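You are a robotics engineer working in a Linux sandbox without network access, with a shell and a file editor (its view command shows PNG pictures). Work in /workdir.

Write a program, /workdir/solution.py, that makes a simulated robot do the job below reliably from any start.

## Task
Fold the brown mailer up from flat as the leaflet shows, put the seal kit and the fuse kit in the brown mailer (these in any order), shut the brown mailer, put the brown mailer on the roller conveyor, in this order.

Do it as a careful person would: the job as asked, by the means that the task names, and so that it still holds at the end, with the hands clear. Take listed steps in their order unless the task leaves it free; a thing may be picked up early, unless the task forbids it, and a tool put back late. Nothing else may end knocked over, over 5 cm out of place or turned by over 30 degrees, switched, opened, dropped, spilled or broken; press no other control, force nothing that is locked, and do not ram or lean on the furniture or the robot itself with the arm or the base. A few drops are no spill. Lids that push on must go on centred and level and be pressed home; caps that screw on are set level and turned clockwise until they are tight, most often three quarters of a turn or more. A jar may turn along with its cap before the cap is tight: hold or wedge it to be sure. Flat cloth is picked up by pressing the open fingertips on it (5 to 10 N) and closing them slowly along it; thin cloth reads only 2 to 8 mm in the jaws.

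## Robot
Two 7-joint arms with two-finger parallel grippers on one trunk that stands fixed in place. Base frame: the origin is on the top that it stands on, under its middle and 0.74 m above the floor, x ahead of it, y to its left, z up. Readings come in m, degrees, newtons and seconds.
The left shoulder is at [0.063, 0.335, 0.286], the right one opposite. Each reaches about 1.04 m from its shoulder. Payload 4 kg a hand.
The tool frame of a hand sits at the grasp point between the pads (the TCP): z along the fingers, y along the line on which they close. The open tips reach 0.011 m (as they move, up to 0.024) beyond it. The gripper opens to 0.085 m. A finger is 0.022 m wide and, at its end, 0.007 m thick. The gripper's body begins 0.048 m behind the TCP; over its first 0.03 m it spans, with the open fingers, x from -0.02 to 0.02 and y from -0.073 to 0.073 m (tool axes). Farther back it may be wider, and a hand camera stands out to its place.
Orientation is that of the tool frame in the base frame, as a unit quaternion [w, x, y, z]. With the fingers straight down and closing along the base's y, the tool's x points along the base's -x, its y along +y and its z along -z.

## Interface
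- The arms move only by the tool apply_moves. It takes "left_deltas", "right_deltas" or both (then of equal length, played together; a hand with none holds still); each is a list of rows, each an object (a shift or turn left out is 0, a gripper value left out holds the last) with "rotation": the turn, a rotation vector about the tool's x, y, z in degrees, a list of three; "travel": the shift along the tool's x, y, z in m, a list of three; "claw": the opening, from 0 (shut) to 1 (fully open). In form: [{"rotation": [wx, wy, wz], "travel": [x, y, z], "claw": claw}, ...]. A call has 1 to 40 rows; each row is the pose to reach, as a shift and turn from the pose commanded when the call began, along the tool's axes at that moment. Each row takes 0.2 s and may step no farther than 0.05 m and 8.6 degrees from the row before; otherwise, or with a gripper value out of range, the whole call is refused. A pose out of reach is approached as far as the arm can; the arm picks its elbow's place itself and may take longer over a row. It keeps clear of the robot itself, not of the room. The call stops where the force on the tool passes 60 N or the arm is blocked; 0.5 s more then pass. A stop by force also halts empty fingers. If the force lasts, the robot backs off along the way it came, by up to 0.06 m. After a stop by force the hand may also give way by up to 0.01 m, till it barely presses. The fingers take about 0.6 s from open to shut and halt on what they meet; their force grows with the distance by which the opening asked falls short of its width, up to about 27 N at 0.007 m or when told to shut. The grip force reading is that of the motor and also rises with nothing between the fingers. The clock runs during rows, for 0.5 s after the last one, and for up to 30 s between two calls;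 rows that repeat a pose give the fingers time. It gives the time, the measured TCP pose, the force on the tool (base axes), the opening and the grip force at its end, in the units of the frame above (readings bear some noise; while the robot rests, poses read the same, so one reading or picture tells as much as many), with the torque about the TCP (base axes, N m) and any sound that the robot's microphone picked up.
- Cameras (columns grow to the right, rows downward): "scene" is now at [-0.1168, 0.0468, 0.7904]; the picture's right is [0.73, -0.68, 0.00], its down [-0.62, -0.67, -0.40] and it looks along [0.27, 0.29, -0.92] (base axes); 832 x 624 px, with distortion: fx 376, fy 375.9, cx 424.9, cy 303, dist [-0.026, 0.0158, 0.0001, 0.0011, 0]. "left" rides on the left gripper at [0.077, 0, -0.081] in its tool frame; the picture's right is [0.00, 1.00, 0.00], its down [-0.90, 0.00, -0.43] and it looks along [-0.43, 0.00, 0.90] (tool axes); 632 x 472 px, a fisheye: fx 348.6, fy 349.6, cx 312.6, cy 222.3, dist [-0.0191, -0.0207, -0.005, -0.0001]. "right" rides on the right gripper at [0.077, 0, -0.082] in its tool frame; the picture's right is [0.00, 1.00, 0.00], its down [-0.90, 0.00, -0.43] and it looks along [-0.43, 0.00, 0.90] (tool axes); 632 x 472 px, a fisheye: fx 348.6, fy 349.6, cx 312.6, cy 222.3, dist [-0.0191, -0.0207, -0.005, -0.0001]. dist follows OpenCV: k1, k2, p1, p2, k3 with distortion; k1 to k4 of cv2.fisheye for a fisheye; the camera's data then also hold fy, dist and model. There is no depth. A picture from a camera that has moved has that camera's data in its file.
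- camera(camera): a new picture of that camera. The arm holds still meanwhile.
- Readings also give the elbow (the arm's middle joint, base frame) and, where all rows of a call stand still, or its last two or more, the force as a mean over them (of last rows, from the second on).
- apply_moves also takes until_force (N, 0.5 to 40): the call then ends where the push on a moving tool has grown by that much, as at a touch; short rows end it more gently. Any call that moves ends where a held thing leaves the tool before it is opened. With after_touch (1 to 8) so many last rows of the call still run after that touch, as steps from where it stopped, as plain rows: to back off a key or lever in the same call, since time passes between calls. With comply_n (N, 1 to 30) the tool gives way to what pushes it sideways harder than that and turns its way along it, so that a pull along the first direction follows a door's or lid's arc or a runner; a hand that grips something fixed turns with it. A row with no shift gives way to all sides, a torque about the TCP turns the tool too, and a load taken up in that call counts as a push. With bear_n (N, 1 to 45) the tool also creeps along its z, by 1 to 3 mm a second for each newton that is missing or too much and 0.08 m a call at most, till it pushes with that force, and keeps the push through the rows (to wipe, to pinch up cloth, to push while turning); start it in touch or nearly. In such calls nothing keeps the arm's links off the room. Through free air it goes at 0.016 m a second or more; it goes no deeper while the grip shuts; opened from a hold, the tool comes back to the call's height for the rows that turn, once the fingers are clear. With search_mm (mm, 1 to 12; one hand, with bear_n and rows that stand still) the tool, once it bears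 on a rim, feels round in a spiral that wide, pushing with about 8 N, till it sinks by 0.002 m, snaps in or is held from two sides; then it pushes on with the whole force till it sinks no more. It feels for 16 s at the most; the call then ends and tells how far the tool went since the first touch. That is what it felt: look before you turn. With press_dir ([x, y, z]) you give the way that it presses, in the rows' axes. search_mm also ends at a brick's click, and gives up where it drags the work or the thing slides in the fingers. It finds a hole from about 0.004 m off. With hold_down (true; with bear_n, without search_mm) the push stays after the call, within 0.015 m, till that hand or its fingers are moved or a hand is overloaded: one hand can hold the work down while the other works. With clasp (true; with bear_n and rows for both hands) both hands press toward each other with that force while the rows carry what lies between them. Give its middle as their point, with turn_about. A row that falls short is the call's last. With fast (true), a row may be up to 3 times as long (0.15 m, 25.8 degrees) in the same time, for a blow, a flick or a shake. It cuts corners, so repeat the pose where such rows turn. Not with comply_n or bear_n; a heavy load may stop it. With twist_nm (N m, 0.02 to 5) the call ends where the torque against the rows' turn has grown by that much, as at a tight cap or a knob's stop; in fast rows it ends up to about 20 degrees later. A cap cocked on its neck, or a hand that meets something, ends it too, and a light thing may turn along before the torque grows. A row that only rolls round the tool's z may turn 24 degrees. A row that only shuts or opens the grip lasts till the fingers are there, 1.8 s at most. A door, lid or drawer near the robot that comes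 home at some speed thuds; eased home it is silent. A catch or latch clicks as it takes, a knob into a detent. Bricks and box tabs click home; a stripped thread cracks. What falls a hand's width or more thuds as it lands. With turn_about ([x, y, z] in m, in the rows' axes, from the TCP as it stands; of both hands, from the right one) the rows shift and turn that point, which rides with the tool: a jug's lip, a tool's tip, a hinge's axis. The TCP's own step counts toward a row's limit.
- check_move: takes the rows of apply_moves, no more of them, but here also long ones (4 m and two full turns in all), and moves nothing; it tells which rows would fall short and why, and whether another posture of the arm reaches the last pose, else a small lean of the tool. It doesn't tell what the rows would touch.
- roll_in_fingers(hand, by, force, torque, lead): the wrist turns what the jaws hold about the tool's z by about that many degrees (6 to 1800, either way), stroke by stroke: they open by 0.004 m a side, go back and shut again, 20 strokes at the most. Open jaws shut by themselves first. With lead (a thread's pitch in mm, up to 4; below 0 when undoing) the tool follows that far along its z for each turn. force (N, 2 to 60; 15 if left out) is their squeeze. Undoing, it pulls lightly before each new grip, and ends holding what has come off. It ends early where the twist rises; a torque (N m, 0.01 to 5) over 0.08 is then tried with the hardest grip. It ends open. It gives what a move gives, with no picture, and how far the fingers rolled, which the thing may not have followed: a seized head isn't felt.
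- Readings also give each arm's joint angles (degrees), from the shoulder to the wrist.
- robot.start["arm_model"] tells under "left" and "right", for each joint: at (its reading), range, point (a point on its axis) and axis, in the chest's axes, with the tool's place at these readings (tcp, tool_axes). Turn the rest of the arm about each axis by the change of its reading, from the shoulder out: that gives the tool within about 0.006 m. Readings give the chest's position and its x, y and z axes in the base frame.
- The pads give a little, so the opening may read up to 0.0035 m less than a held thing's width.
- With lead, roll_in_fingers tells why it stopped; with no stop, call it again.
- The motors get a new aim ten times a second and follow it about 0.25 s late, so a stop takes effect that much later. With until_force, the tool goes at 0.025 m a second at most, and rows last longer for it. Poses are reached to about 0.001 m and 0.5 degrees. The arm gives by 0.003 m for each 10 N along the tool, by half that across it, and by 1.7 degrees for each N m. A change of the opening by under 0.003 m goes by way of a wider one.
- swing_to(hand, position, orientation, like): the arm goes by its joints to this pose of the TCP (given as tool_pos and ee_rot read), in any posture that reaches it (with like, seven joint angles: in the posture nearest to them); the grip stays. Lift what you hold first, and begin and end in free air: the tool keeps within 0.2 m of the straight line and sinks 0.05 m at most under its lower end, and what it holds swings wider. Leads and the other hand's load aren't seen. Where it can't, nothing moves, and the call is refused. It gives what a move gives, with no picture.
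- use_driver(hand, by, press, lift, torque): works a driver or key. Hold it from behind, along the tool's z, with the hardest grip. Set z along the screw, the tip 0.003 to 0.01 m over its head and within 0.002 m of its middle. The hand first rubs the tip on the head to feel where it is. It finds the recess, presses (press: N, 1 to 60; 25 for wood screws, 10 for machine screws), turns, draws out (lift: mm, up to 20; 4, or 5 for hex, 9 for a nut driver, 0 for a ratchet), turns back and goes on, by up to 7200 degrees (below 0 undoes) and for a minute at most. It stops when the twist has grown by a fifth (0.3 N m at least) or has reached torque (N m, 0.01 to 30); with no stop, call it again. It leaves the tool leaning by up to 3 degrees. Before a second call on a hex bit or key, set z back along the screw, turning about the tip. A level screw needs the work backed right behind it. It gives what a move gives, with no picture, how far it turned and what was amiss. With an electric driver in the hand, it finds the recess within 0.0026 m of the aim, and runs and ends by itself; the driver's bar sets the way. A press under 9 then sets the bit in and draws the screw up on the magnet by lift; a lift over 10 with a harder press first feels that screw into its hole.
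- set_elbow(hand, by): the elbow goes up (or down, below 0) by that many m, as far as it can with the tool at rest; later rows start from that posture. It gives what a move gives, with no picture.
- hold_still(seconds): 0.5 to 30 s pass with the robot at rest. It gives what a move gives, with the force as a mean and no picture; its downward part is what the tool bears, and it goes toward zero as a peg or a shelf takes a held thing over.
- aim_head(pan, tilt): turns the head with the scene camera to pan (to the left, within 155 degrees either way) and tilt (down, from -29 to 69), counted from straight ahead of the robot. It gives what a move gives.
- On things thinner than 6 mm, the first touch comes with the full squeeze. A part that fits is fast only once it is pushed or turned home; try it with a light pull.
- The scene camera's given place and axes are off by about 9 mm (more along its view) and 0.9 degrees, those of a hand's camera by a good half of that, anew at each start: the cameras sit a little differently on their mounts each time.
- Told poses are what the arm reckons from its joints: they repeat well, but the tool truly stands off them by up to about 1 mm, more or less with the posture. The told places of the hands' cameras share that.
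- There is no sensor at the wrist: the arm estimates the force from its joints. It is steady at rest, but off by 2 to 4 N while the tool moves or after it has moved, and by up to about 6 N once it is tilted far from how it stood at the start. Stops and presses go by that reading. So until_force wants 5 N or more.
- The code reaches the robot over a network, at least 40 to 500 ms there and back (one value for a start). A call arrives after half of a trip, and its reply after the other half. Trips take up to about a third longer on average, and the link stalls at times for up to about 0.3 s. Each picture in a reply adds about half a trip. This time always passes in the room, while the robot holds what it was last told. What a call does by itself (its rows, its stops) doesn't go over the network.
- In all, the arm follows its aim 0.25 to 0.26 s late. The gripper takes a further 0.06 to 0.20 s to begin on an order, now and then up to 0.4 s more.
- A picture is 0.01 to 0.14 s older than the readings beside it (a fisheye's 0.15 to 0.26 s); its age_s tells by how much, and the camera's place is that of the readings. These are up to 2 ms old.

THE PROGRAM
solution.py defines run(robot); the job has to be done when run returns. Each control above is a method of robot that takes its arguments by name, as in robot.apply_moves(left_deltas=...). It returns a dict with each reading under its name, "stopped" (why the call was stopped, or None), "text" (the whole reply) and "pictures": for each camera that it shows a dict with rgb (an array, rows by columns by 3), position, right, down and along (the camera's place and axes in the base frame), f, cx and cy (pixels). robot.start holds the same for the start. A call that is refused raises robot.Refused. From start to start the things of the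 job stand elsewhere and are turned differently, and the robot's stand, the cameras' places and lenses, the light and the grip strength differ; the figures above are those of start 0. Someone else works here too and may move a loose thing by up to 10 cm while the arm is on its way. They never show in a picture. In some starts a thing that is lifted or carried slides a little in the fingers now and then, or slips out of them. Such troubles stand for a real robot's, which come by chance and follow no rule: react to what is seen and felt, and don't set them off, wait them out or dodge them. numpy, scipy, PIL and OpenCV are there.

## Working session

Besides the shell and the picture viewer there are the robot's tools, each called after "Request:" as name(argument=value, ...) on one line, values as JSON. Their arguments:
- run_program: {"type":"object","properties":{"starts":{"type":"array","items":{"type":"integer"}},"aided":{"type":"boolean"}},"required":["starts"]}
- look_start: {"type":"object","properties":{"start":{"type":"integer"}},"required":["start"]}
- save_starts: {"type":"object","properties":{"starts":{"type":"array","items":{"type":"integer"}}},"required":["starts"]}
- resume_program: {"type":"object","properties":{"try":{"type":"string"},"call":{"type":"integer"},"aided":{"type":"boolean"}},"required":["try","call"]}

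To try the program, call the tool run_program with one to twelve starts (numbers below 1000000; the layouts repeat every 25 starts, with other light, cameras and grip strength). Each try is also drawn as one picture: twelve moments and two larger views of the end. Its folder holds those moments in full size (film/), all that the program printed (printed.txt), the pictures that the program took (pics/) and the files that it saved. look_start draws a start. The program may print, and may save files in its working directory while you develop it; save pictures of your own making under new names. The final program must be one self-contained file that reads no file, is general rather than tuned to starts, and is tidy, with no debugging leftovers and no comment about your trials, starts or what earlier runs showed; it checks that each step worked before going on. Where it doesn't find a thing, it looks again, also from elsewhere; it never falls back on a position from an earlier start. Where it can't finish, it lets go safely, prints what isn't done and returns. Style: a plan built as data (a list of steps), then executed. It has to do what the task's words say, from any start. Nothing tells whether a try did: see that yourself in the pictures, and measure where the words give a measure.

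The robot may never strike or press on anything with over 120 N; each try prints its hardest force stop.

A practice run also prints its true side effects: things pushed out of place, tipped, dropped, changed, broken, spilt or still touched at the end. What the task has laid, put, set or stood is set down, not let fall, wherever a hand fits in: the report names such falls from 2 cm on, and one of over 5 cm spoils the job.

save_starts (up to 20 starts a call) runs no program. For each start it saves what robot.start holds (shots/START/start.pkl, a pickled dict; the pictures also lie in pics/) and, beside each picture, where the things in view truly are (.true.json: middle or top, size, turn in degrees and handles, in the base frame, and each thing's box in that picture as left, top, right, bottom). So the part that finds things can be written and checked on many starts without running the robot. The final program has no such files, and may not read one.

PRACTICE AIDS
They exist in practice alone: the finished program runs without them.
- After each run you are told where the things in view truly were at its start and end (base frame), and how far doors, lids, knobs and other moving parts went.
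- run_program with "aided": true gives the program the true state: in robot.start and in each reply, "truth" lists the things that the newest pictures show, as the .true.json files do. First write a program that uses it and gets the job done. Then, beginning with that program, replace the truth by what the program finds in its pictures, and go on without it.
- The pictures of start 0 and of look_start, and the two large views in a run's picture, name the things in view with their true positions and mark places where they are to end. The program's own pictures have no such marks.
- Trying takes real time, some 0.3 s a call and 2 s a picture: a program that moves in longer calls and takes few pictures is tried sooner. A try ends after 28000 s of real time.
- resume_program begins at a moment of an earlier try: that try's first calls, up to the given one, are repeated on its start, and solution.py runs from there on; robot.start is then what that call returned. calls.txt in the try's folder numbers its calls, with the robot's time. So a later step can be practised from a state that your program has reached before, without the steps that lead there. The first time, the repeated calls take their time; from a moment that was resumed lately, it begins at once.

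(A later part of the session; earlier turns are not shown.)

Request:
resume_program(try="024_start22", call=105, aided=true)

```text
start 22: the program ran to its end; ended at 272 s after 13 calls; force stops 0; side effects: mailer is still touched; picture: runs/025_start22/film.png
truly, at the start (base frame, m): brown mailer middle [0.217, 0.152, 0.002], turned 112.0 degrees; seal kit middle [0.292, -0.174, 0.009], turned -92.0 degrees; brown mailer inside top [0.214, 0.15, 0.003], turned 112.0 degrees; fuse kit middle [0.153, -0.103, 0.009], turned -75.0 degrees; roller conveyor top [0.135, 0.575, 0.05], turned 90.0 degrees; brown mailer left front ear middle [0.334, 0.081, 0.002], turned to -0.0 degrees (shut 90.0, open 0.0); brown mailer left wall top middle [0.273, 0.012, 0.002], turned to 0.0 degrees (shut 90.0, open 0.0); brown mailer left inner wall middle [0.285, -0.018, 0.002], turned to 0.0 degrees (shut 90.0, open 0.0); brown mailer left outer wall middle [0.261, 0.042, 0.002], turned to -0.0 degrees (shut 90.0, open 0.0); brown mailer front wall middle [0.295, 0.183, 0.002], turned to 0.0 degrees (shut 90.0, open 0.0); first dispatch roller middle [0.337, 0.575, 0.038], turned to 0.0 degrees (shut 0.0, open 360.0); second dispatch roller middle [0.306, 0.575, 0.038], turned to 0.0 degrees (shut 0.0, open 360.0); third dispatch roller middle [0.275, 0.575, 0.038], turned to 0.0 degrees (shut 0.0, open 360.0); brown mailer left back ear middle [0.181, 0.02, 0.002], turned to 0.0 degrees (shut 90.0, open 0.0); fourth dispatch roller middle [0.244, 0.575, 0.038], turned to 0.0 degrees (shut 0.0, open 360.0); fifth dispatch roller middle [0.213, 0.575, 0.038], turned to 0.0 degrees (shut 0.0, open 360.0)
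truly, at the end (base frame, m): brown mailer middle [0.261, 0.078, 0.002], turned -45.0 degrees; seal kit middle [0.292, -0.174, 0.009], turned -92.0 degrees; brown mailer inside top [0.264, 0.081, 0.003], turned -45.0 degrees; fuse kit middle [0.134, -0.109, 0.009], turned -49.0 degrees; roller conveyor top [0.135, 0.575, 0.05], turned 90.0 degrees; brown mailer front wall middle [0.222, 0.039, 0.031], turned to 86.1 degrees (shut 90.0, open 0.0); brown mailer back wall middle [0.301, 0.118, 0.031], turned to 86.4 degrees (shut 90.0, open 0.0); brown mailer right wall top middle [0.322, 0.018, 0.062], turned to 69.5 degrees (shut 90.0, open 0.0); brown mailer left outer wall middle [0.178, 0.162, 0.002], turned to 0.9 degrees (shut 90.0, open 0.0); brown mailer left front ear middle [0.139, 0.106, 0.029], turned to -27.3 degrees (shut 90.0, open 0.0); brown mailer left back ear middle [0.239, 0.201, 0.029], turned to -40.6 degrees (shut 90.0, open 0.0); brown mailer right lid wing middle [0.398, 0.075, 0.098], turned to 0.0 degrees (shut 90.0, open 0.0); brown mailer right inner wall middle [0.319, 0.021, 0.034], turned to 108.8 degrees (shut 90.0, open 0.0); brown mailer right outer wall middle [0.324, 0.015, 0.031], turned to 89.8 degrees (shut 90.0, open 0.0); brown mailer left wall top middle [0.155, 0.185, 0.003], turned to -0.0 degrees (shut 90.0, open 0.0); brown mailer right front ear middle [0.299, -0.005, 0.031], turned to 89.5 degrees (shut 90.0, open 0.0)
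truly, parts that move: brown mailer left front ear turns from 90 (shut) to 0 (open) degrees: -0 at the start, -27.3 to -0 on the way, -27.3 at the end; brown mailer left wall top turns from 90 (shut) to 0 (open) degrees: 0 at the start, 0 to 0 on the way, -0 at the end; brown mailer left inner wall turns from 90 (shut) to 0 (open) degrees: 0 at the start, 0 to 0 on the way, 0 at the end; brown mailer left outer wall turns from 90 (shut) to 0 (open) degrees: -0 at the start, -0 to 1.3 on the way, 0.9 at the end; brown mailer front wall turns from 90 (shut) to 0 (open) degrees: 0 at the start, 0 to 86.1 on the way, 86.1 at the end; first dispatch roller turns from 0 (shut) to 360 (open) degrees: 0 at the start, 0 to 0 on the way, 0 at the end; second dispatch roller turns from 0 (shut) to 360 (open) degrees: 0 at the start, 0 to 0 on the way, 0 at the end; third dispatch roller turns from 0 (shut) to 360 (open) degrees: 0 at the start, 0 to 0 on the way, 0 at the end
0.064 t=265 | r p=[0.3191 0.0195 0.0883] e=[-0.6  0.2  0.1] F=[ 0.6 -0.2  1.1] w=0.0 
   T [0.261, 0.078, 0.002] -45.0 0 B=86 F=86 LBe=-41 LFe=-27 Lo=1 RBe=90 RFe=90 Ri=109 Rw=0 Ro=90 Rt=70
0.061 t=267 | r p=[0.3192 0.0198 0.0879] e=[-0.5  0.5  2.7] F=[-0.1 -0.5  8.3] w=0.0 
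   T [0.261, 0.078, 0.002] -45.0 0 B=86 F=86 LBe=-41 LFe=-27 Lo=1 RBe=90 RFe=90 Ri=109 Rw=0 Ro=90 Rt=70
0.058 t=268 | r p=[0.3194 0.0197 0.0877] e=[-0.3  0.4  5.5] F=[-2.8 -0.8 14.4] w=0.0 
   T [0.261, 0.078, 0.002] -45.0 0 B=86 F=86 LBe=-41 LFe=-27 Lo=1 RBe=90 RFe=90 Ri=109 Rw=0 Ro=90 Rt=70
0.055 t=269 | r p=[0.3194 0.0197 0.0876] e=[-0.3  0.4  8.4] F=[-3.4 -2.5 21.2] w=0.0 
   T [0.261, 0.078, 0.002] -45.0 0 B=86 F=86 LBe=-41 LFe=-27 Lo=1 RBe=90 RFe=90 Ri=109 Rw=0 Ro=90 Rt=70
0.052 t=271 | r p=[0.3195 0.0197 0.0875] e=[-0.2  0.4 11.3] F=[-6.1 -3.2 27.7] w=0.0 
   T [0.261, 0.078, 0.002] -45.0 0 B=86 F=86 LBe=-41 LFe=-27 Lo=1 RBe=90 RFe=90 Ri=109 Rw=0 Ro=90 Rt=70
taken
time: 271.9
left_tool_pos: [0.2327, 0.1064, 0.0277]
left_ee_rot: [0.076, 0.38, 0.921, -0.031]
left_force: [0.8, 2.3, 32.9]
left_still pressing with: 35
left_torque: [0.32, 0.61, -0.09]
left_width: 0.0
left_gripper_force: 18.5
left_joint angles: [6.7, 75.1, -87.6, 144.5, 92.3, 79.2, 72.8]
left_elbow: [0.464, 0.294, 0.3999]
right_tool_pos: [0.319, 0.0192, 0.141]
right_ee_rot: [-0.003, -0.382, 0.924, -0.001]
right_force: [0.3, 0.8, 0.0]
right_torque: [-0.04, 0.04, -0.15]
right_width: 0.0511
right_gripper_force: 0.0
right_joint angles: [89.4, 37.1, 55.8, 104.2, -35.7, 58.6, -154.3]
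right_elbow: [0.0711, -0.072, 0.6181]
right joints allow a turn about the tool's z of: [50.0, -360.0]
chest position: [-0.0, 0.0, 0.286]
chest axes: [[1.0, 0.0, 0.0002], [0.0, 1.0, 0.0001], [-0.0002, -0.0001, 1.0]]
head pan, tilt: [36.7, 63.2]
dict_keys(['stopped', 'text', 'time', 'left_tool_pos', 'left_ee_rot', 'left_force', 'left_still pressing with', 'left_torque', 'left_width', 'left_gripper_force', 'left_joint angles', 'left_elbow', 'right_tool_pos', 'right_ee_rot', 'right_force', 'right_torque', 'right_width', 'right_gripper_force', 'right_joint angles', 'right_elbow', "right joints allow a turn about the tool's z of", 'chest position', 'chest axes', 'head pan, tilt', 'truth', 'pictures'])
   T [0.261, 0.078, 0.002] -45.0 0 B=86 F=86 LBe=-41 LFe=-27 Lo=1 Lt=-0 RFe=90 Ri=109 Rw=0 Ro=90 Rt=70
```

```bash
cd /workdir; ls; ls runs | tail -8; wc -l w/*.py
```

```text
__pycache__
pics
runs
shots
solution.py
start0
w
018_start22
019_start22
020_start22
021_start22
022_start22
023_start22
024_start22
025_start22
   18 w/cam.py
    7 w/e1.py
   19 w/geo.py
   44 w/kin.py
   90 w/lib.py
   10 w/o.py
  118 w/ph.py
   11 w/sheet.py
   99 w/t.py
  416 total
```

```bash
cd /workdir; cat w/lib.py w/kin.py
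```

```text
import numpy as np, cv2
from scipy.spatial.transform import Rotation as Rot
np.set_printoptions(suppress=True,precision=4,linewidth=200)
HANDS=('left','right')
UP=np.array([0,0,1.])
def V(*a): return np.array(a,float)
def unit(v): v=np.asarray(v,float); return v/np.linalg.norm(v)
def rot(axis,deg): return Rot.from_rotvec(unit(axis)*np.radians(deg)).as_matrix()
def quat(R):
    q=Rot.from_matrix(R).as_quat(); return [float(q[3]),float(q[0]),float(q[1]),float(q[2])]
def unquat(q): return Rot.from_quat([q[1],q[2],q[3],q[0]]).as_matrix()
def axes(z,x):
    z=unit(z); x=np.asarray(x,float); x=unit(x-z*(x@z)); return np.array([x,np.cross(z,x),z]).T
def reach(claw):
    dy=0.037-0.0426*(1-claw); return 0.011+np.sqrt(0.0575**2-dy*dy)-0.044
class Bot:
    def __init__(s,robot):
        s.robot=robot; s.last=robot.start; s.cmd={}
        for h in HANDS: s.sync(h,float(np.clip(s.last[h+'_width']/0.085,0,1)))
    def pose(s,h): return np.array(s.last[h+'_tool_pos'],float),unquat(s.last[h+'_ee_rot'])
    def force(s,h): return np.array(s.last[h+'_force'],float)
    def sync(s,h,claw=None): s.cmd[h]=(*s.pose(h),s.cmd[h][2] if claw is None else claw)
    def rows(s,h,way,step=0.03,turn=7.):
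        out=[]; p0,R0,c0=s.cmd[h]
        for p,R,c in way:
            p=p0 if p is None else np.asarray(p,float); R=R0 if R is None else R; c=c0 if c is None else c
            w=Rot.from_matrix(R0.T@R).as_rotvec()
            n=max(1,int(np.ceil(np.linalg.norm(p-p0)/step)),int(np.ceil(np.degrees(np.linalg.norm(w))/turn)))
            out+=[(p0+(p-p0)*k/n,R0@Rot.from_rotvec(w*k/n).as_matrix(),c0+(c-c0)*k/n) for k in range(1,n+1)]
            p0,R0,c0=p,R,c
        return out
    def play(s,paths,**kw):
        n=max(map(len,paths.values()))
        paths={h:r+[r[-1]]*(n-len(r)) for h,r in paths.items()}
        for k in range(0,n,40):
            args={}
            for h,r in paths.items():
                p0,R0,_=s.cmd[h]
                args[h+'_deltas']=[dict(travel=(R0.T@(p-p0)).tolist(),rotation=np.degrees(Rot.from_matrix(R0.T@R).as_rotvec()).tolist(),claw=float(c)) for p,R,c in r[k:k+40]]
            s.last=s.robot.apply_moves(**args,**kw)
            for h,r in paths.items():
                s.cmd[h]=r[k:k+40][-1]
                if s.last['stopped'] or 'bear_n' in kw: s.sync(h)
            if s.last['stopped']: return s.last['stopped']
    def go(s,h,*way,step=0.03,turn=7.,**kw):
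        rows=s.rows(h,way,step,turn); why=s.play({h:rows},**kw)
        if why and 'left the tool' in why:
            k=int(np.argmin([np.linalg.norm(r[0]-s.cmd[h][0]) for r in rows])); why=s.play({h:s.rows(h,rows[k:],step,turn)},**kw)
        return why
    def fine(s,h,n=1):
        for _ in range(n):
            goal=s.cmd[h]; s.go(h,goal,goal); s.sync(h); s.go(h,goal,goal)
    def swing(s,h,p,R,like=None):
        kw={} if like is None else dict(like=[float(x) for x in like])
        s.last=s.robot.swing_to(hand=h,position=[float(x) for x in p],orientation=quat(R),**kw); s.cmd[h]=(np.array(p,float),R,s.cmd[h][2])
    def wait(s,t): s.last=s.robot.hold_still(seconds=t)
    def look(s,cam):
        s.last={**s.last,**s.robot.camera(camera=cam)}; return s.last['pictures'][cam]
    def say(s,tag,*hs):
        t=f"{tag} t={s.last['time']:.0f}"
        for h in hs:
            p,R=s.pose(h); t+=f" | {h[0]} p={p} e={((p-s.cmd[h][0])*1000).round(1)} F={s.force(h)} w={s.last[h+'_width']}"
        extra=[l for l in s.last['text'].split('\n') if not l.startswith(('time','left_','right_','chest','head','pictures','truth','stopped')) and 'joints allow' not in l]
        print(t,(s.last['stopped'] or '')[:75],*extra)
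SHORT={'brown mailer ':'','left ':'L','right ':'R',' wall':'','front':'F','back':'B',' ear':'e','outer':'o','inner':'i','wall top':'t','lid wing':'w','tuck flap':'tuck'}
def truth(b,cams=('scene',),show=True):
    d={}
    for c in cams:
        b.look(c)
        t=b.last.get('truth',[])
        if isinstance(t,dict): t=t.get('things',t)
        for x in t: d[x['name']]=x
    def sh(n):
        for a,c in SHORT.items(): n=n.replace(a,c)
        return n
    if show:
        m=d.get('brown mailer',{})
        print('   T',m.get('centre'),m.get('yaw'),m.get('tilt'),' '.join(f"{sh(n)}={x['now']:.0f}" for n,x in sorted(d.items()) if 'mailer' in n and 'now' in x))
    return d
class Frame:
    def __init__(s,c,yaw): s.c=V(c[0],c[1],0); s.yaw=yaw; s.R=rot(UP,yaw)
    def p(s,*a): return s.c+s.R@V(*a)
    def d(s,*a): return s.R@V(*a)
    def loc(s,p): return s.R.T@(np.asarray(p)-s.c)
def tip(p,R,claw): return (p-R[:,2]*reach(claw),R,claw)

def finger(p,R,claw,x=0.,side=0.,out=0.0035):
    return (p-R@V(x,side*(0.0425*claw+out),reach(claw)),R,claw)
def frame(b,cam):
    d=truth(b,(cam,)); m=d['brown mailer']; return Frame(m['centre'],m['yaw'])
LINK=(0.4208,0.3143,0.3095)
RANGE=np.array([[-175,175],[-126,126],[-175,175],[2,145],[-175,175],[-117,117],[-175,175]],float)
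SIDE={'left':1.,'right':-1.}
def shoulder(h): return V(0.06,0.33*SIDE[h],0.2857)
def Rz(a): c,s=np.cos(a),np.sin(a); return np.array([[c,-s,0],[s,c,0],[0,0,1]])
def Ry(a): c,s=np.cos(a),np.sin(a); return np.array([[c,0,s],[0,1,0],[-s,0,c]])
def ik(h,p,R,swivel=0.,flip=False):
    """joint angles (deg), elbow, wrist; None if out of reach"""
    S=shoulder(h); W=p-R[:,2]*LINK[2]; d=np.linalg.norm(W-S); a,b,_=LINK
    if not abs(a-b)<d<a+b: return None
    n=(W-S)/d; u=rot(n,swivel)@unit(UP-n*n[2]); k=(a*a-b*b+d*d)/(2*d)
    E=S+n*k+u*np.sqrt(a*a-k*k); e=(E-S)/a; f=(W-E)/b
    q1=np.arctan2(e[1],e[0]); q2=np.arccos(e[2])
    if e[:2]@(W-S)[:2]<0: q1,q2=np.arctan2(-e[1],-e[0]),-q2
    M=Rz(q1)@Ry(q2); g=M.T@f; q3=np.arctan2(g[1],g[0]); q4=np.arccos(np.clip(g[2],-1,1))
    M=M@Rz(q3)@Ry(q4); g=M.T@R[:,2]; q5=np.arctan2(g[1],g[0]); q6=np.arccos(np.clip(g[2],-1,1))
    if flip: q5,q6=np.arctan2(-g[1],-g[0]),-q6
    M=M@Rz(q5)@Ry(q6); g=M.T@-R[:,0]; q7=np.arctan2(g[1],g[0]); s=SIDE[h]
    return np.degrees([-s*q1,q2,s*q3,q4,s*q5,q6,s*q7]),E,W
def joints_along(h,rows):
    qs=[]
    for p,R,_ in rows:
        r=ik(h,p,R)
        if r is None: return None
        qs.append(r[0])
    return np.degrees(np.unwrap(np.radians(qs),axis=0))
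def excess(h,rows,q0=None):
    q=joints_along(h,rows)
    if q is None: return 999.
    if q0 is not None: q[:,6]+=360*np.round((q0[6]-q[0,6])/360)
    return float(max((q-RANGE[:,1]).max(),(RANGE[:,0]-q).max()))
def travel(b,h,goal,high=0.0):
    """up, across (turning whichever way the wrist allows), and down to goal"""
    p0,R0,c0=b.cmd[h]; p1,R1,c1=goal; z=max(high,p0[2],p1[2]); best=None
    w=Rot.from_matrix(R1@R0.T).as_quat(); tw=(np.degrees(2*np.arctan2(w[2],w[3]))+180)%360-180
    for yaw in (tw,tw-360*np.sign(tw)):
        rest=Rot.from_matrix((rot(UP,yaw)@R0).T@R1).as_rotvec()
        for bow in (0,0.06,0.12,0.2):
            a,e=V(*p0[:2],z),V(*p1[:2],z); n=int(max(np.linalg.norm(e-a)*(1+3*bow)/0.04,abs(yaw)/7,np.degrees(np.linalg.norm(rest))/5,1))+1
            way=[(a,R0,c0)]+[(a+(e-a)*t+V(bow*np.sin(np.pi*t),0,0),rot(UP,yaw*t)@R0@Rot.from_rotvec(rest*t).as_matrix(),c1) for t in np.linspace(0,1,n+1)[1:]]+[goal]
            cost=10*max(0,excess(h,[b.cmd[h]]+b.rows(h,way,0.045,8),b.last[h+'_joint angles'])+2)+bow*50+abs(yaw)/100
            if best is None or cost<best[0]: best=cost,way
    if best[0]>15: print('travel excess',h,round(best[0]))
    return b.go(h,*best[1],step=0.045,turn=8)
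```

```bash
cd /workdir; cat w/ph.py; echo ------; cat w/e1.py; echo -----; cat w/cam.py; cat w/sheet.py
```

```text
X,Y=V(1,0,0),V(0,1,0)
STILL=(None,None,None)
def aim(F,cam,lean=(0,0)):
    """fingers down, camera toward cam, top leaning by (toward x, toward y) degrees of frame F"""
    R=axes(-UP,cam); a=np.hypot(*lean)
    return F.R@(rot(V(-lean[1],lean[0],0),a)@R if a else R)
def hold(b,h,F,x,y,R,claw,N=30,high=0.15):
    travel(b,h,tip(F.p(x,y,0.08),R,claw),high); b.go(h,tip(F.p(x,y,0.012),R,claw))
    b.go(h,tip(F.p(x,y,-0.01),R,claw),until_force=6,step=0.002)
    b.go(h,*[STILL]*5,bear_n=N,hold_down=True,press_dir=(R.T@-UP).tolist()); b.say('hold',h)
def unhold(b,h,up=0.1):
    b.go(h,(b.cmd[h][0]+0.015*UP,None,None),STILL); b.sync(h); b.go(h,(b.cmd[h][0]+up*UP,None,None))
def polar(a,r): return r*np.cos(np.radians(a)),r*np.sin(np.radians(a))
def ledge(b,h,G,L,c=0.55,high=0.15):
    """G: frame at the hinge, panel along -y, L long. Ends with the edge on finger B, 10 mm up."""
    R0=aim(G,-Y); A=np.sign(R0[:,1]@G.d(1,0,0)); half=0.0425*c+0.0035
    R=rot(UP,6)@R0
    P=lambda y,z,R: finger(G.p(half,y,z),R,c,-0.011,A)
    travel(b,h,P(-L-0.008,0.08,R),high); b.go(h,P(-L-0.008,0.006,R)); b.fine(h)
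    b.go(h,P(-L-0.008,-0.003,R),until_force=5,step=0.002)
    z=max(b.pose(h)[0][2]-reach(c),-0.001)+0.0005
    b.go(h,P(-L-0.008,z,R),STILL,P(-L+0.003,z,R),step=0.003)
    roll=rot(G.d(0,-1,0),9); y=-L+0.0035
    b.go(h,P(y,z+0.0095,roll@R),P(y,z+0.0095,roll@R0),finger(G.p(-half,y,z+0.001),rot(UP,-6)@roll@R0,c,-0.011,-A),step=0.002,turn=2); b.say('ledge',h)
    return R0,A,half
def front_wall(b,F,H,h):
    hold(b,H,F,0,0.025,aim(F,Y,(0,11)),1)
    G=Frame(F.p(0,-0.054,0),F.yaw); L=0.0585; c=0.55
    R0,A,half=ledge(b,h,G,L,c)
    way=[]
    for a in (20,30,40,50,60,70):
        t=min(1,(a-10)/30); R=rot(G.d(1,0,0),min(22,(a-10)*0.6))@rot(UP,-6*(1-t))@rot(G.d(0,-1,0),9*(1-t))@R0
        y,z=polar(a,L-0.003*(1-t)); way.append(finger(G.p(-half,-y,z+0.0015)+R[:,2]*0.009,R,c,-0.011,-A))
    b.go(h,*way,step=0.004,turn=3); pass
    def P(a,r=0.047):
        y,z=polar(a,r); dz,dy=polar(a,0.0015); return finger(G.p(0,-y-dy,0.0015+z-dz),R,c,-0.011,0)
    b.go(h,*[P(a) for a in np.linspace(80,157,12)]); b.wait(15); b.say('over',h); truth(b,(h,))
    b.go(h,*[P(a) for a in np.linspace(150,70,8)]); truth(b,(h,))
    b.go(h,(b.cmd[h][0]+0.08*UP,None,None)); unhold(b,H)
def carry(b,h,F,T,cam=1,lean=2):
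    """pinch the front wall and slide the blank from frame F to T"""
    P=lambda F,z,c: tip(F.p(0.03,-0.054-z*np.tan(np.radians(lean)),z),aim(F,cam*X,(0,-lean)),c)
    travel(b,h,P(F,0.09,0.45),0.15); b.go(h,P(F,0.03,0.45)); b.go(h,P(F,0.03,0),STILL,STILL); b.say('pinch',h)
    b.go(h,*[P(Frame(F.c+(T.c-F.c)*t,F.yaw+(T.yaw-F.yaw)*t),0.03,0) for t in np.linspace(0,1,30)]); b.say('slid',h)
    b.go(h,P(T,0.03,0.45),STILL,STILL); b.go(h,P(T,0.1,0.45))
def chain(lengths,angles):
    a=np.cumsum(angles); return sum(l*V(*polar(t,1)) for l,t in zip(lengths,a)),a[-1]
def back_wall(b,F,H,h,held=False):
    if not held: hold(b,H,F,0,-0.018,aim(F,-Y,(0,-15)),1)
    G=Frame(F.p(0,0.054,0),F.yaw+180); L=0.215; c=0.55
    R0,A,half=ledge(b,h,G,L,c)
    def Q(B,e):
        (y,z),a=chain((0.0585,0.1048,0.052),(B,min(0.42*B,13),min(0.12*B,3))); t=min(1,a/16); lean=min(a*1.2,35)
        R=rot(G.d(1,0,0),lean)@rot(UP,-6*(1-t))@rot(G.d(0,-1,0),9*(1-t))@R0
        u=R[:,2] if a<90-lean else -G.d(0,*(V(*polar(a,1))*V(-1,1)))
        return finger(G.p(-half,-y+0.003*(1-t),z+0.0015)+u*e,R,c,-0.011,-A)
    b.go(h,*[Q(B,0.011+0.0001*B) for B in [4,8,12,16,20,25,30,35,*np.linspace(40,98,9)]],step=0.02,turn=3); b.say('up',h)
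    b.go(h,*[Q(B,0.02) for B in np.linspace(90,20,8)],step=0.03)
    def P(a,r,lean):
        y,z=polar(a,r); dz,dy=polar(a,0.0015); return finger(G.p(0,-y-dy,0.0015+z-dz),rot(G.d(1,0,0),lean)@R0,0,-0.011,0)
    b.go(h,P(20,0.22,43),P(7,0.17,43),P(28,0.046,43),step=0.015); b.say('in',h)
    arc=lambda a0,a1,n:[P(a,0.046,np.interp(a,(60,150),(43,35))) for a in np.linspace(a0,a1,n)]
    b.go(h,*arc(32,166,28)); b.wait(15); b.say('over',h,H); truth(b,(h,))
    b.go(h,*arc(160,55,10)); b.go(h,P(25,0.06,43),P(8,0.17,43)); truth(b,(h,))
    b.go(h,P(15,0.27,35),P(45,0.33,20))
def unhold(b,h,up=0.12):
    z=-b.cmd[h][1][:,2]; p=b.pose(h)[0]
    b.go(h,(p+0.015*UP,None,None),STILL); b.sync(h); b.go(h,(p+0.015*UP+up*z,None,None))
def hold(b,h,F,x,y,R,claw,N=30,high=0.25):
    p=F.p(x,y,0.012)
    travel(b,h,tip(p-R[:,2]*0.1,R,claw),high); b.go(h,tip(p,R,claw))
    b.go(h,tip(F.p(x,y,-0.01),R,claw),until_force=6,step=0.002)
    b.go(h,*[STILL]*5,bear_n=N,hold_down=True,press_dir=(R.T@-UP).tolist()); b.say('hold',h)
def hold_far(b,H,F,s,N=35): hold(b,H,F,-0.04*s,0,aim(F,-s*X,(-10*s,0)),0,N)
def ears(b,F,h,s,top=155):
    R=aim(F,-Y,(45*s,0))
    def P(q,a,r=0.038,z=0.009):
        c,sn=polar(a,1); off=0.0015+0.005*abs(sn)+0.011*abs(c)
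        return tip(F.p(s*(0.085+r*c+off*sn),q*(0.054-r*sn+off*c),z),R,0)
    at=lambda x,y,z: tip(F.p(s*x,y,z),R,0)
    travel(b,h,at(0.19,-0.1,0.1),0.2)
    for q in (-1,1):
        b.go(h,at(0.16,q*0.1,0.02),at(0.113,q*0.1,0.009))
        b.go(h,*[P(q,a) for a in np.linspace(-20,top,22)],*[STILL]*15); b.say('ear',h); truth(b,(h,))
        b.go(h,*[P(q,a) for a in np.linspace(top,70,8)],at(0.16,0,0.02))
    truth(b,(h,)); b.go(h,at(0.19,0,0.1))
def side_up(b,F,h,s):
    G=Frame(F.p(0.088*s,0,0),F.yaw+90*s); L=0.1235; c=0.55
    R0,A,half=ledge(b,h,G,L,c,0.05)
    def Q(a):
        t=min(1,a/20); lean=min(a*0.5,15)
        R=rot(G.d(1,0,0),lean)@rot(UP,-6*(1-t))@rot(G.d(0,-1,0),9*(1-t))@R0
        y,z=polar(a,L-0.003*(1-t)); return finger(G.p(-half,-y,z+0.0015)+R[:,2]*0.012,R,c,-0.011,-A)
    b.go(h,*[Q(a) for a in (8,12,16,20,30,40,50,60,70)],step=0.008,turn=3); pass
    R=rot(G.d(1,0,0),15)@R0
    def P(o,f,d=0.047):
        (y,z),a=chain((0.059,0.0067,d),(o,f/2,f/2)); dz,dy=polar(a,0.0015)
        return finger(G.p(0,-y-dy,0.0015+z-dz),R,c,-0.011,0)
    b.go(h,*[P(*a) for a in ((80,0),(90,0),(93,10),(93,25),(93,45),(93,60,0.04),(93,70,0.03),(93,80,0.022),(93,90,0.018))],STILL,STILL,step=0.005); b.say('fold',h); truth(b,(h,))
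    p=b.cmd[h][0]; b.go(h,(p+F.d(0,0,0.04),None,None),(p+F.d(0.03*s,0,0.06),None,None),(p+F.d(0.09*s,0,0.06),None,None),step=0.01); truth(b,(h,))
def roll_point(o,f,d):
    (y,z),a=chain((0.059,0.0067,d),(o,f/2,f/2)); dz,dy=polar(a,0.0015); return 0.088+y+dy,0.0015+z-dz
def side_in(b,F,h,s):
    def J(x,z,lean,w,out=0.):
        R=aim(F,-Y,(lean*s,0)); A=np.sign(R[:,1]@F.d(-s,0,0))
        return finger(F.p(s*x,0,z),R,w/0.085,0,A,out)
    def P(o,f,d=0.04,lift=0.):
        x,z=roll_point(o,f,d); return J(x+lift,z+lift,15,0.06,np.interp(o+f,(150,180),(0.007,0)))
    travel(b,h,P(45,50,lift=0.03),0.15)
    b.go(h,P(45,50),P(60,60),P(75,70,0.035),P(88,80,0.03),step=0.008); truth(b,(h,))
    b.go(h,*[J(x,z,lean,outer-x) for x,z,lean,outer in ((0.06,0.064,15,0.105),(0.062,0.06,14,0.094),(0.062,0.054,9,0.09),(0.06,0.044,4,0.0895),(0.059,0.034,0,0.0895))],step=0.003); truth(b,(h,))
    b.go(h,J(0.058,0.014,0,0.0315),step=0.003); truth(b,(h,))
    R=aim(F,-Y)
    for z,w in ((0.015,0.024),(0.016,0.016),(0.017,0.008),(0.018,0),(0.020,0),(0.023,0)):
        wm=max(min(w+0.004,b.last[h+'_width']),0.0097)
        b.go(h,(F.p(s*(0.0895-wm/2),0,z+reach(wm/0.085)),R,w/0.085),STILL,STILL,step=0.003); print(z,w,F.R.T@b.force(h),b.last[h+'_width'],b.last[h+'_gripper_force']); b.say('',h); truth(b,(h,))
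    p=F.p(s*0.0847,0,0.023)
    b.go(h,tip(p,R,0.4),STILL,STILL); b.go(h,tip(p+0.1*UP,R,0.4)); truth(b,(h,'scene'))
------
def run(robot):
    b=Bot(robot); F=Frame((0.261,0.078),-45); h='right'; s=1
    R=aim(F,-Y)
    b.go(h,tip(F.p(0.083,0,0.09),R,0),STILL,STILL)
    for z in (0.064,0.061,0.058,0.055,0.052):
        b.go(h,tip(F.p(0.083,0,z),R,0),STILL,STILL,step=0.004); b.say(str(z),h); truth(b,(h,))
    print(b.last['text'][:600]); b.go(h,tip(F.p(0.083,0,0.12),R,0.6)); print(b.last['text'][:1500]); print(b.last.keys()); truth(b,(h,))
-----
import numpy as np, cv2, json, pickle
from PIL import Image
def project(c,P):
    P=np.asarray(P,float); d=P-np.asarray(c['position'])
    x=d@np.asarray(c['right']); y=d@np.asarray(c['down']); z=d@np.asarray(c['along']); k=c['dist']
    if c['model']=='fisheye':
        r=np.hypot(x,y)+1e-12; t=np.arctan2(r,z); s=t*(1+k[0]*t**2+k[1]*t**4+k[2]*t**6+k[3]*t**8)/r; u,v=x*s,y*s; bad=t>1.25
    else:
        bad=z<0.02; z=np.where(bad,1,z); a,b=x/z,y/z; r2=a*a+b*b; g=1+k[0]*r2+k[1]*r2**2+k[4]*r2**3
        u=a*g+2*k[2]*a*b+k[3]*(r2+2*a*a); v=b*g+k[2]*(r2+2*b*b)+2*k[3]*a*b
    u=np.where(bad,-9,u)
    return np.stack([c['f']*u+c['cx'],c['fy']*v+c['cy']],-1)
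def load(png):
    c=json.load(open(png[:-4]+'.json')); c['rgb']=np.array(Image.open(png).convert('RGB')); return c
def ortho(c,x0,x1,y0,y1,res,z=0):
    X,Y=np.meshgrid(np.arange(x1,x0,-res),np.arange(y1,y0,-res),indexing='ij')
    uv=project(c,np.stack([X,Y,0*X+z],-1)).astype(np.float32)
    return cv2.remap(c['rgb'],uv[...,0],uv[...,1],cv2.INTER_CUBIC)
import sys,glob
from PIL import Image, ImageDraw
# usage: sheet.py run pattern [scale] [cols] [from] [to]
run=sorted(glob.glob(f'runs/{sys.argv[1]}*'))[-1]; fs=sorted(glob.glob(f'{run}/{sys.argv[2]}.png'))
sc=float(sys.argv[3]) if len(sys.argv)>3 else 1; cols=int(sys.argv[4]) if len(sys.argv)>4 else 3
if len(sys.argv)>5: fs=fs[int(sys.argv[5]):int(sys.argv[6]) if len(sys.argv)>6 else None]
w,h=int(632*sc),int(472*sc)
W=Image.new('RGB',(w*cols,h*((len(fs)+cols-1)//cols)))
for j,f in enumerate(fs):
    im=Image.open(f).convert('RGB').resize((w,h),Image.LANCZOS); ImageDraw.Draw(im).text((3,3),f.split('/')[-1],fill=(255,255,0)); W.paste(im,((j%cols)*w,(j//cols)*h))
W.save('w/a.png'); print(len(fs),W.size)
```

```bash
cd /workdir; ls runs/024_start22; tail -32 runs/024_start22/calls.txt; cat runs/024_start22/printed.txt | tail -30; cat runs/025_start22/printed.txt | cut -c1-300 | tail -50
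```

```text
calls.txt
film
film.png
pics
printed.txt
solution.py
76 212.8 s apply_moves
77 213.8 s apply_moves
78 215.6 s apply_moves
79 217.4 s apply_moves
80 220.6 s apply_moves
81 225.6 s apply_moves
82 232.2 s apply_moves
83 232.2 s camera
84 235.9 s apply_moves
85 239.5 s apply_moves
86 243.5 s apply_moves
87 243.6 s camera
88 247.2 s apply_moves
89 247.3 s camera
90 250.0 s apply_moves
91 250.1 s camera
92 251.3 s apply_moves
93 251.4 s camera
94 252.8 s apply_moves
95 252.9 s camera
96 254.8 s apply_moves
97 254.9 s camera
98 256.2 s apply_moves
99 256.2 s camera
100 257.5 s apply_moves
101 257.6 s camera
102 258.8 s apply_moves
103 258.9 s camera
104 260.1 s apply_moves
105 261.5 s apply_moves
106 261.6 s camera
107 261.7 s camera
   T [0.261, 0.079, 0.002] -45.0 0 B=85 F=86 LBe=-41 LFe=-27 Lo=0 RBe=88 RFe=89 Ri=5 Rw=0 Ro=84 Rt=76
   T [0.261, 0.079, 0.002] -45.0 0 B=86 F=86 LBe=-41 LFe=-27 Lo=0 RBe=92 RFe=90 Ri=40 Rw=0 Ro=90 Rt=99
   T [0.261, 0.078, 0.002] -45.0 0 B=86 F=86 LBe=-41 LFe=-27 Lo=0 Lt=-0 RBe=90 RFe=90 Ri=55 Ro=90 Rt=98
0.015 0.024 [ 1.5556 -0.2828  0.    ] 0.0265 5.0
 t=251 | r p=[0.3154 0.0245 0.0377] e=[ 1.  -1.1 -1.2] F=[ 0.9 -1.3  0. ] w=0.0265 
   T [0.261, 0.078, 0.002] -45.0 0 B=86 F=86 LBe=-41 LFe=-27 Lo=0 Lt=-0 RBe=90 RFe=90 Ri=62 Ro=90 Rt=98
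0.016 0.016 [ 3.1113  0.9899 -4.    ] 0.0203 13.9
 t=253 | r p=[0.3179 0.0222 0.0396] e=[ 0.7 -0.6 -0.7] F=[ 2.9 -1.5 -4. ] w=0.0203 
   T [0.261, 0.078, 0.002] -45.0 0 B=86 F=86 LBe=-41 LFe=-27 Lo=0 RBe=89 RFe=89 Ri=84 Rw=0 Ro=89 Rt=83
0.017 0.008 [ 2.4042 -0.4243  0.4   ] 0.0109 9.1
 t=255 | r p=[0.321  0.0192 0.0412] e=[ 1.  -0.8 -0.3] F=[ 1.4 -2.   0.4] w=0.0109 
   T [0.261, 0.078, 0.002] -45.0 0 B=86 F=86 LBe=-41 LFe=-27 Lo=0 RBe=90 RFe=90 Ri=109 Rw=0 Ro=90 Rt=70
0.018 0 [ 2.6163  0.2121 -5.    ] 0.0094 22.1
 t=256 | r p=[0.3214 0.0188 0.0412] e=[ 0.5 -0.3 -1.3] F=[ 2.  -1.7 -5. ] w=0.0094 
   T [0.261, 0.078, 0.002] -45.0 0 B=86 F=86 LBe=-41 LFe=-27 Lo=0 RBe=90 RFe=90 Ri=110 Rw=0 Ro=90 Rt=70
0.02 0 [ 2.8284  2.2627 -7.5   ] 0.0094 22.8
 t=258 | r p=[0.3213 0.0187 0.0417] e=[ 0.4 -0.4 -2.8] F=[ 3.6 -0.4 -7.5] w=0.0094 
   T [0.261, 0.078, 0.002] -45.0 0 B=86 F=86 LBe=-41 LFe=-27 Lo=0 RBe=90 RFe=90 Ri=110 Rw=0 Ro=90 Rt=70
0.023 0 [ 1.9799  1.6971 -9.8   ] 0.0094 22.2
 t=259 | r p=[0.3208 0.0187 0.0438] e=[-0.1 -0.4 -3.7] F=[ 2.6 -0.2 -9.8] w=0.0094 
   T [0.261, 0.078, 0.003] -45.0 1 B=86 F=86 LBe=-41 LFe=-27 Lo=1 RBe=90 RFe=90 Ri=110 Rw=0 Ro=90 Rt=70
   T [0.261, 0.078, 0.002] -45.0 0 B=86 F=86 LBe=-41 LFe=-27 Lo=1 Lt=-0 RBe=90 Ri=109 Rw=0 Ro=90 Rt=70
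0.064 t=265 | r p=[0.3191 0.0195 0.0883] e=[-0.6  0.2  0.1] F=[ 0.6 -0.2  1.1] w=0.0 
   T [0.261, 0.078, 0.002] -45.0 0 B=86 F=86 LBe=-41 LFe=-27 Lo=1 RBe=90 RFe=90 Ri=109 Rw=0 Ro=90 Rt=70
0.061 t=267 | r p=[0.3192 0.0198 0.0879] e=[-0.5  0.5  2.7] F=[-0.1 -0.5  8.3] w=0.0 
   T [0.261, 0.078, 0.002] -45.0 0 B=86 F=86 LBe=-41 LFe=-27 Lo=1 RBe=90 RFe=90 Ri=109 Rw=0 Ro=90 Rt=70
0.058 t=268 | r p=[0.3194 0.0197 0.0877] e=[-0.3  0.4  5.5] F=[-2.8 -0.8 14.4] w=0.0 
   T [0.261, 0.078, 0.002] -45.0 0 B=86 F=86 LBe=-41 LFe=-27 Lo=1 RBe=90 RFe=90 Ri=109 Rw=0 Ro=90 Rt=70
0.055 t=269 | r p=[0.3194 0.0197 0.0876] e=[-0.3  0.4  8.4] F=[-3.4 -2.5 21.2] w=0.0 
   T [0.261, 0.078, 0.002] -45.0 0 B=86 F=86 LBe=-41 LFe=-27 Lo=1 RBe=90 RFe=90 Ri=109 Rw=0 Ro=90 Rt=70
0.052 t=271 | r p=[0.3195 0.0197 0.0875] e=[-0.2  0.4 11.3] F=[-6.1 -3.2 27.7] w=0.0 
   T [0.261, 0.078, 0.002] -45.0 0 B=86 F=86 LBe=-41 LFe=-27 Lo=1 RBe=90 RFe=90 Ri=109 Rw=0 Ro=90 Rt=70
taken
time: 271.9
left_tool_pos: [0.2327, 0.1064, 0.0277]
left_ee_rot: [0.076, 0.38, 0.921, -0.031]
left_force: [0.8, 2.3, 32.9]
left_still pressing with: 35
left_torque: [0.32, 0.61, -0.09]
left_width: 0.0
left_gripper_force: 18.5
left_joint angles: [6.7, 75.1, -87.6, 144.5, 92.3, 79.2, 72.8]
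left_elbow: [0.464, 0.294, 0.3999]
right_tool_pos: [0.319, 0.0192, 0.141]
right_ee_rot: [-0.003, -0.382, 0.924, -0.001]
right_force: [0.3, 0.8, 0.0]
right_torque: [-0.04, 0.04, -0.15]
right_width: 0.0511
right_gripper_force: 0.0
right_joint angles: [89.4, 37.1, 55.8, 104.2, -35.7, 58.6, -154.3]
right_elbow: [0.0711, -0.072, 0.6181]
right joints allow a turn about the tool's z of: [50.0, -360.0]
chest position: [-0.0, 0.0, 0.286]
chest axes: [[1.0, 0.0, 0.0002], [0.0, 1.0, 0.0001], [-0.0002, -0.0001, 1.0]]
head pan, tilt: [36.7, 63.2]
dict_keys(['stopped', 'text', 'time', 'left_tool_pos', 'left_ee_rot', 'left_force', 'left_still pressing with', 'left_torque', 'left_width', 'left_gripper_force', 'left_joint angles', 'left_elbow', 'right_tool_pos', 'right_ee_rot', 'right_force', 'right_torque', 'right_width', 'right_gripper_force',
   T [0.261, 0.078, 0.002] -45.0 0 B=86 F=86 LBe=-41 LFe=-27 Lo=1 Lt=-0 RFe=90 Ri=109 Rw=0 Ro=90 Rt=70
```

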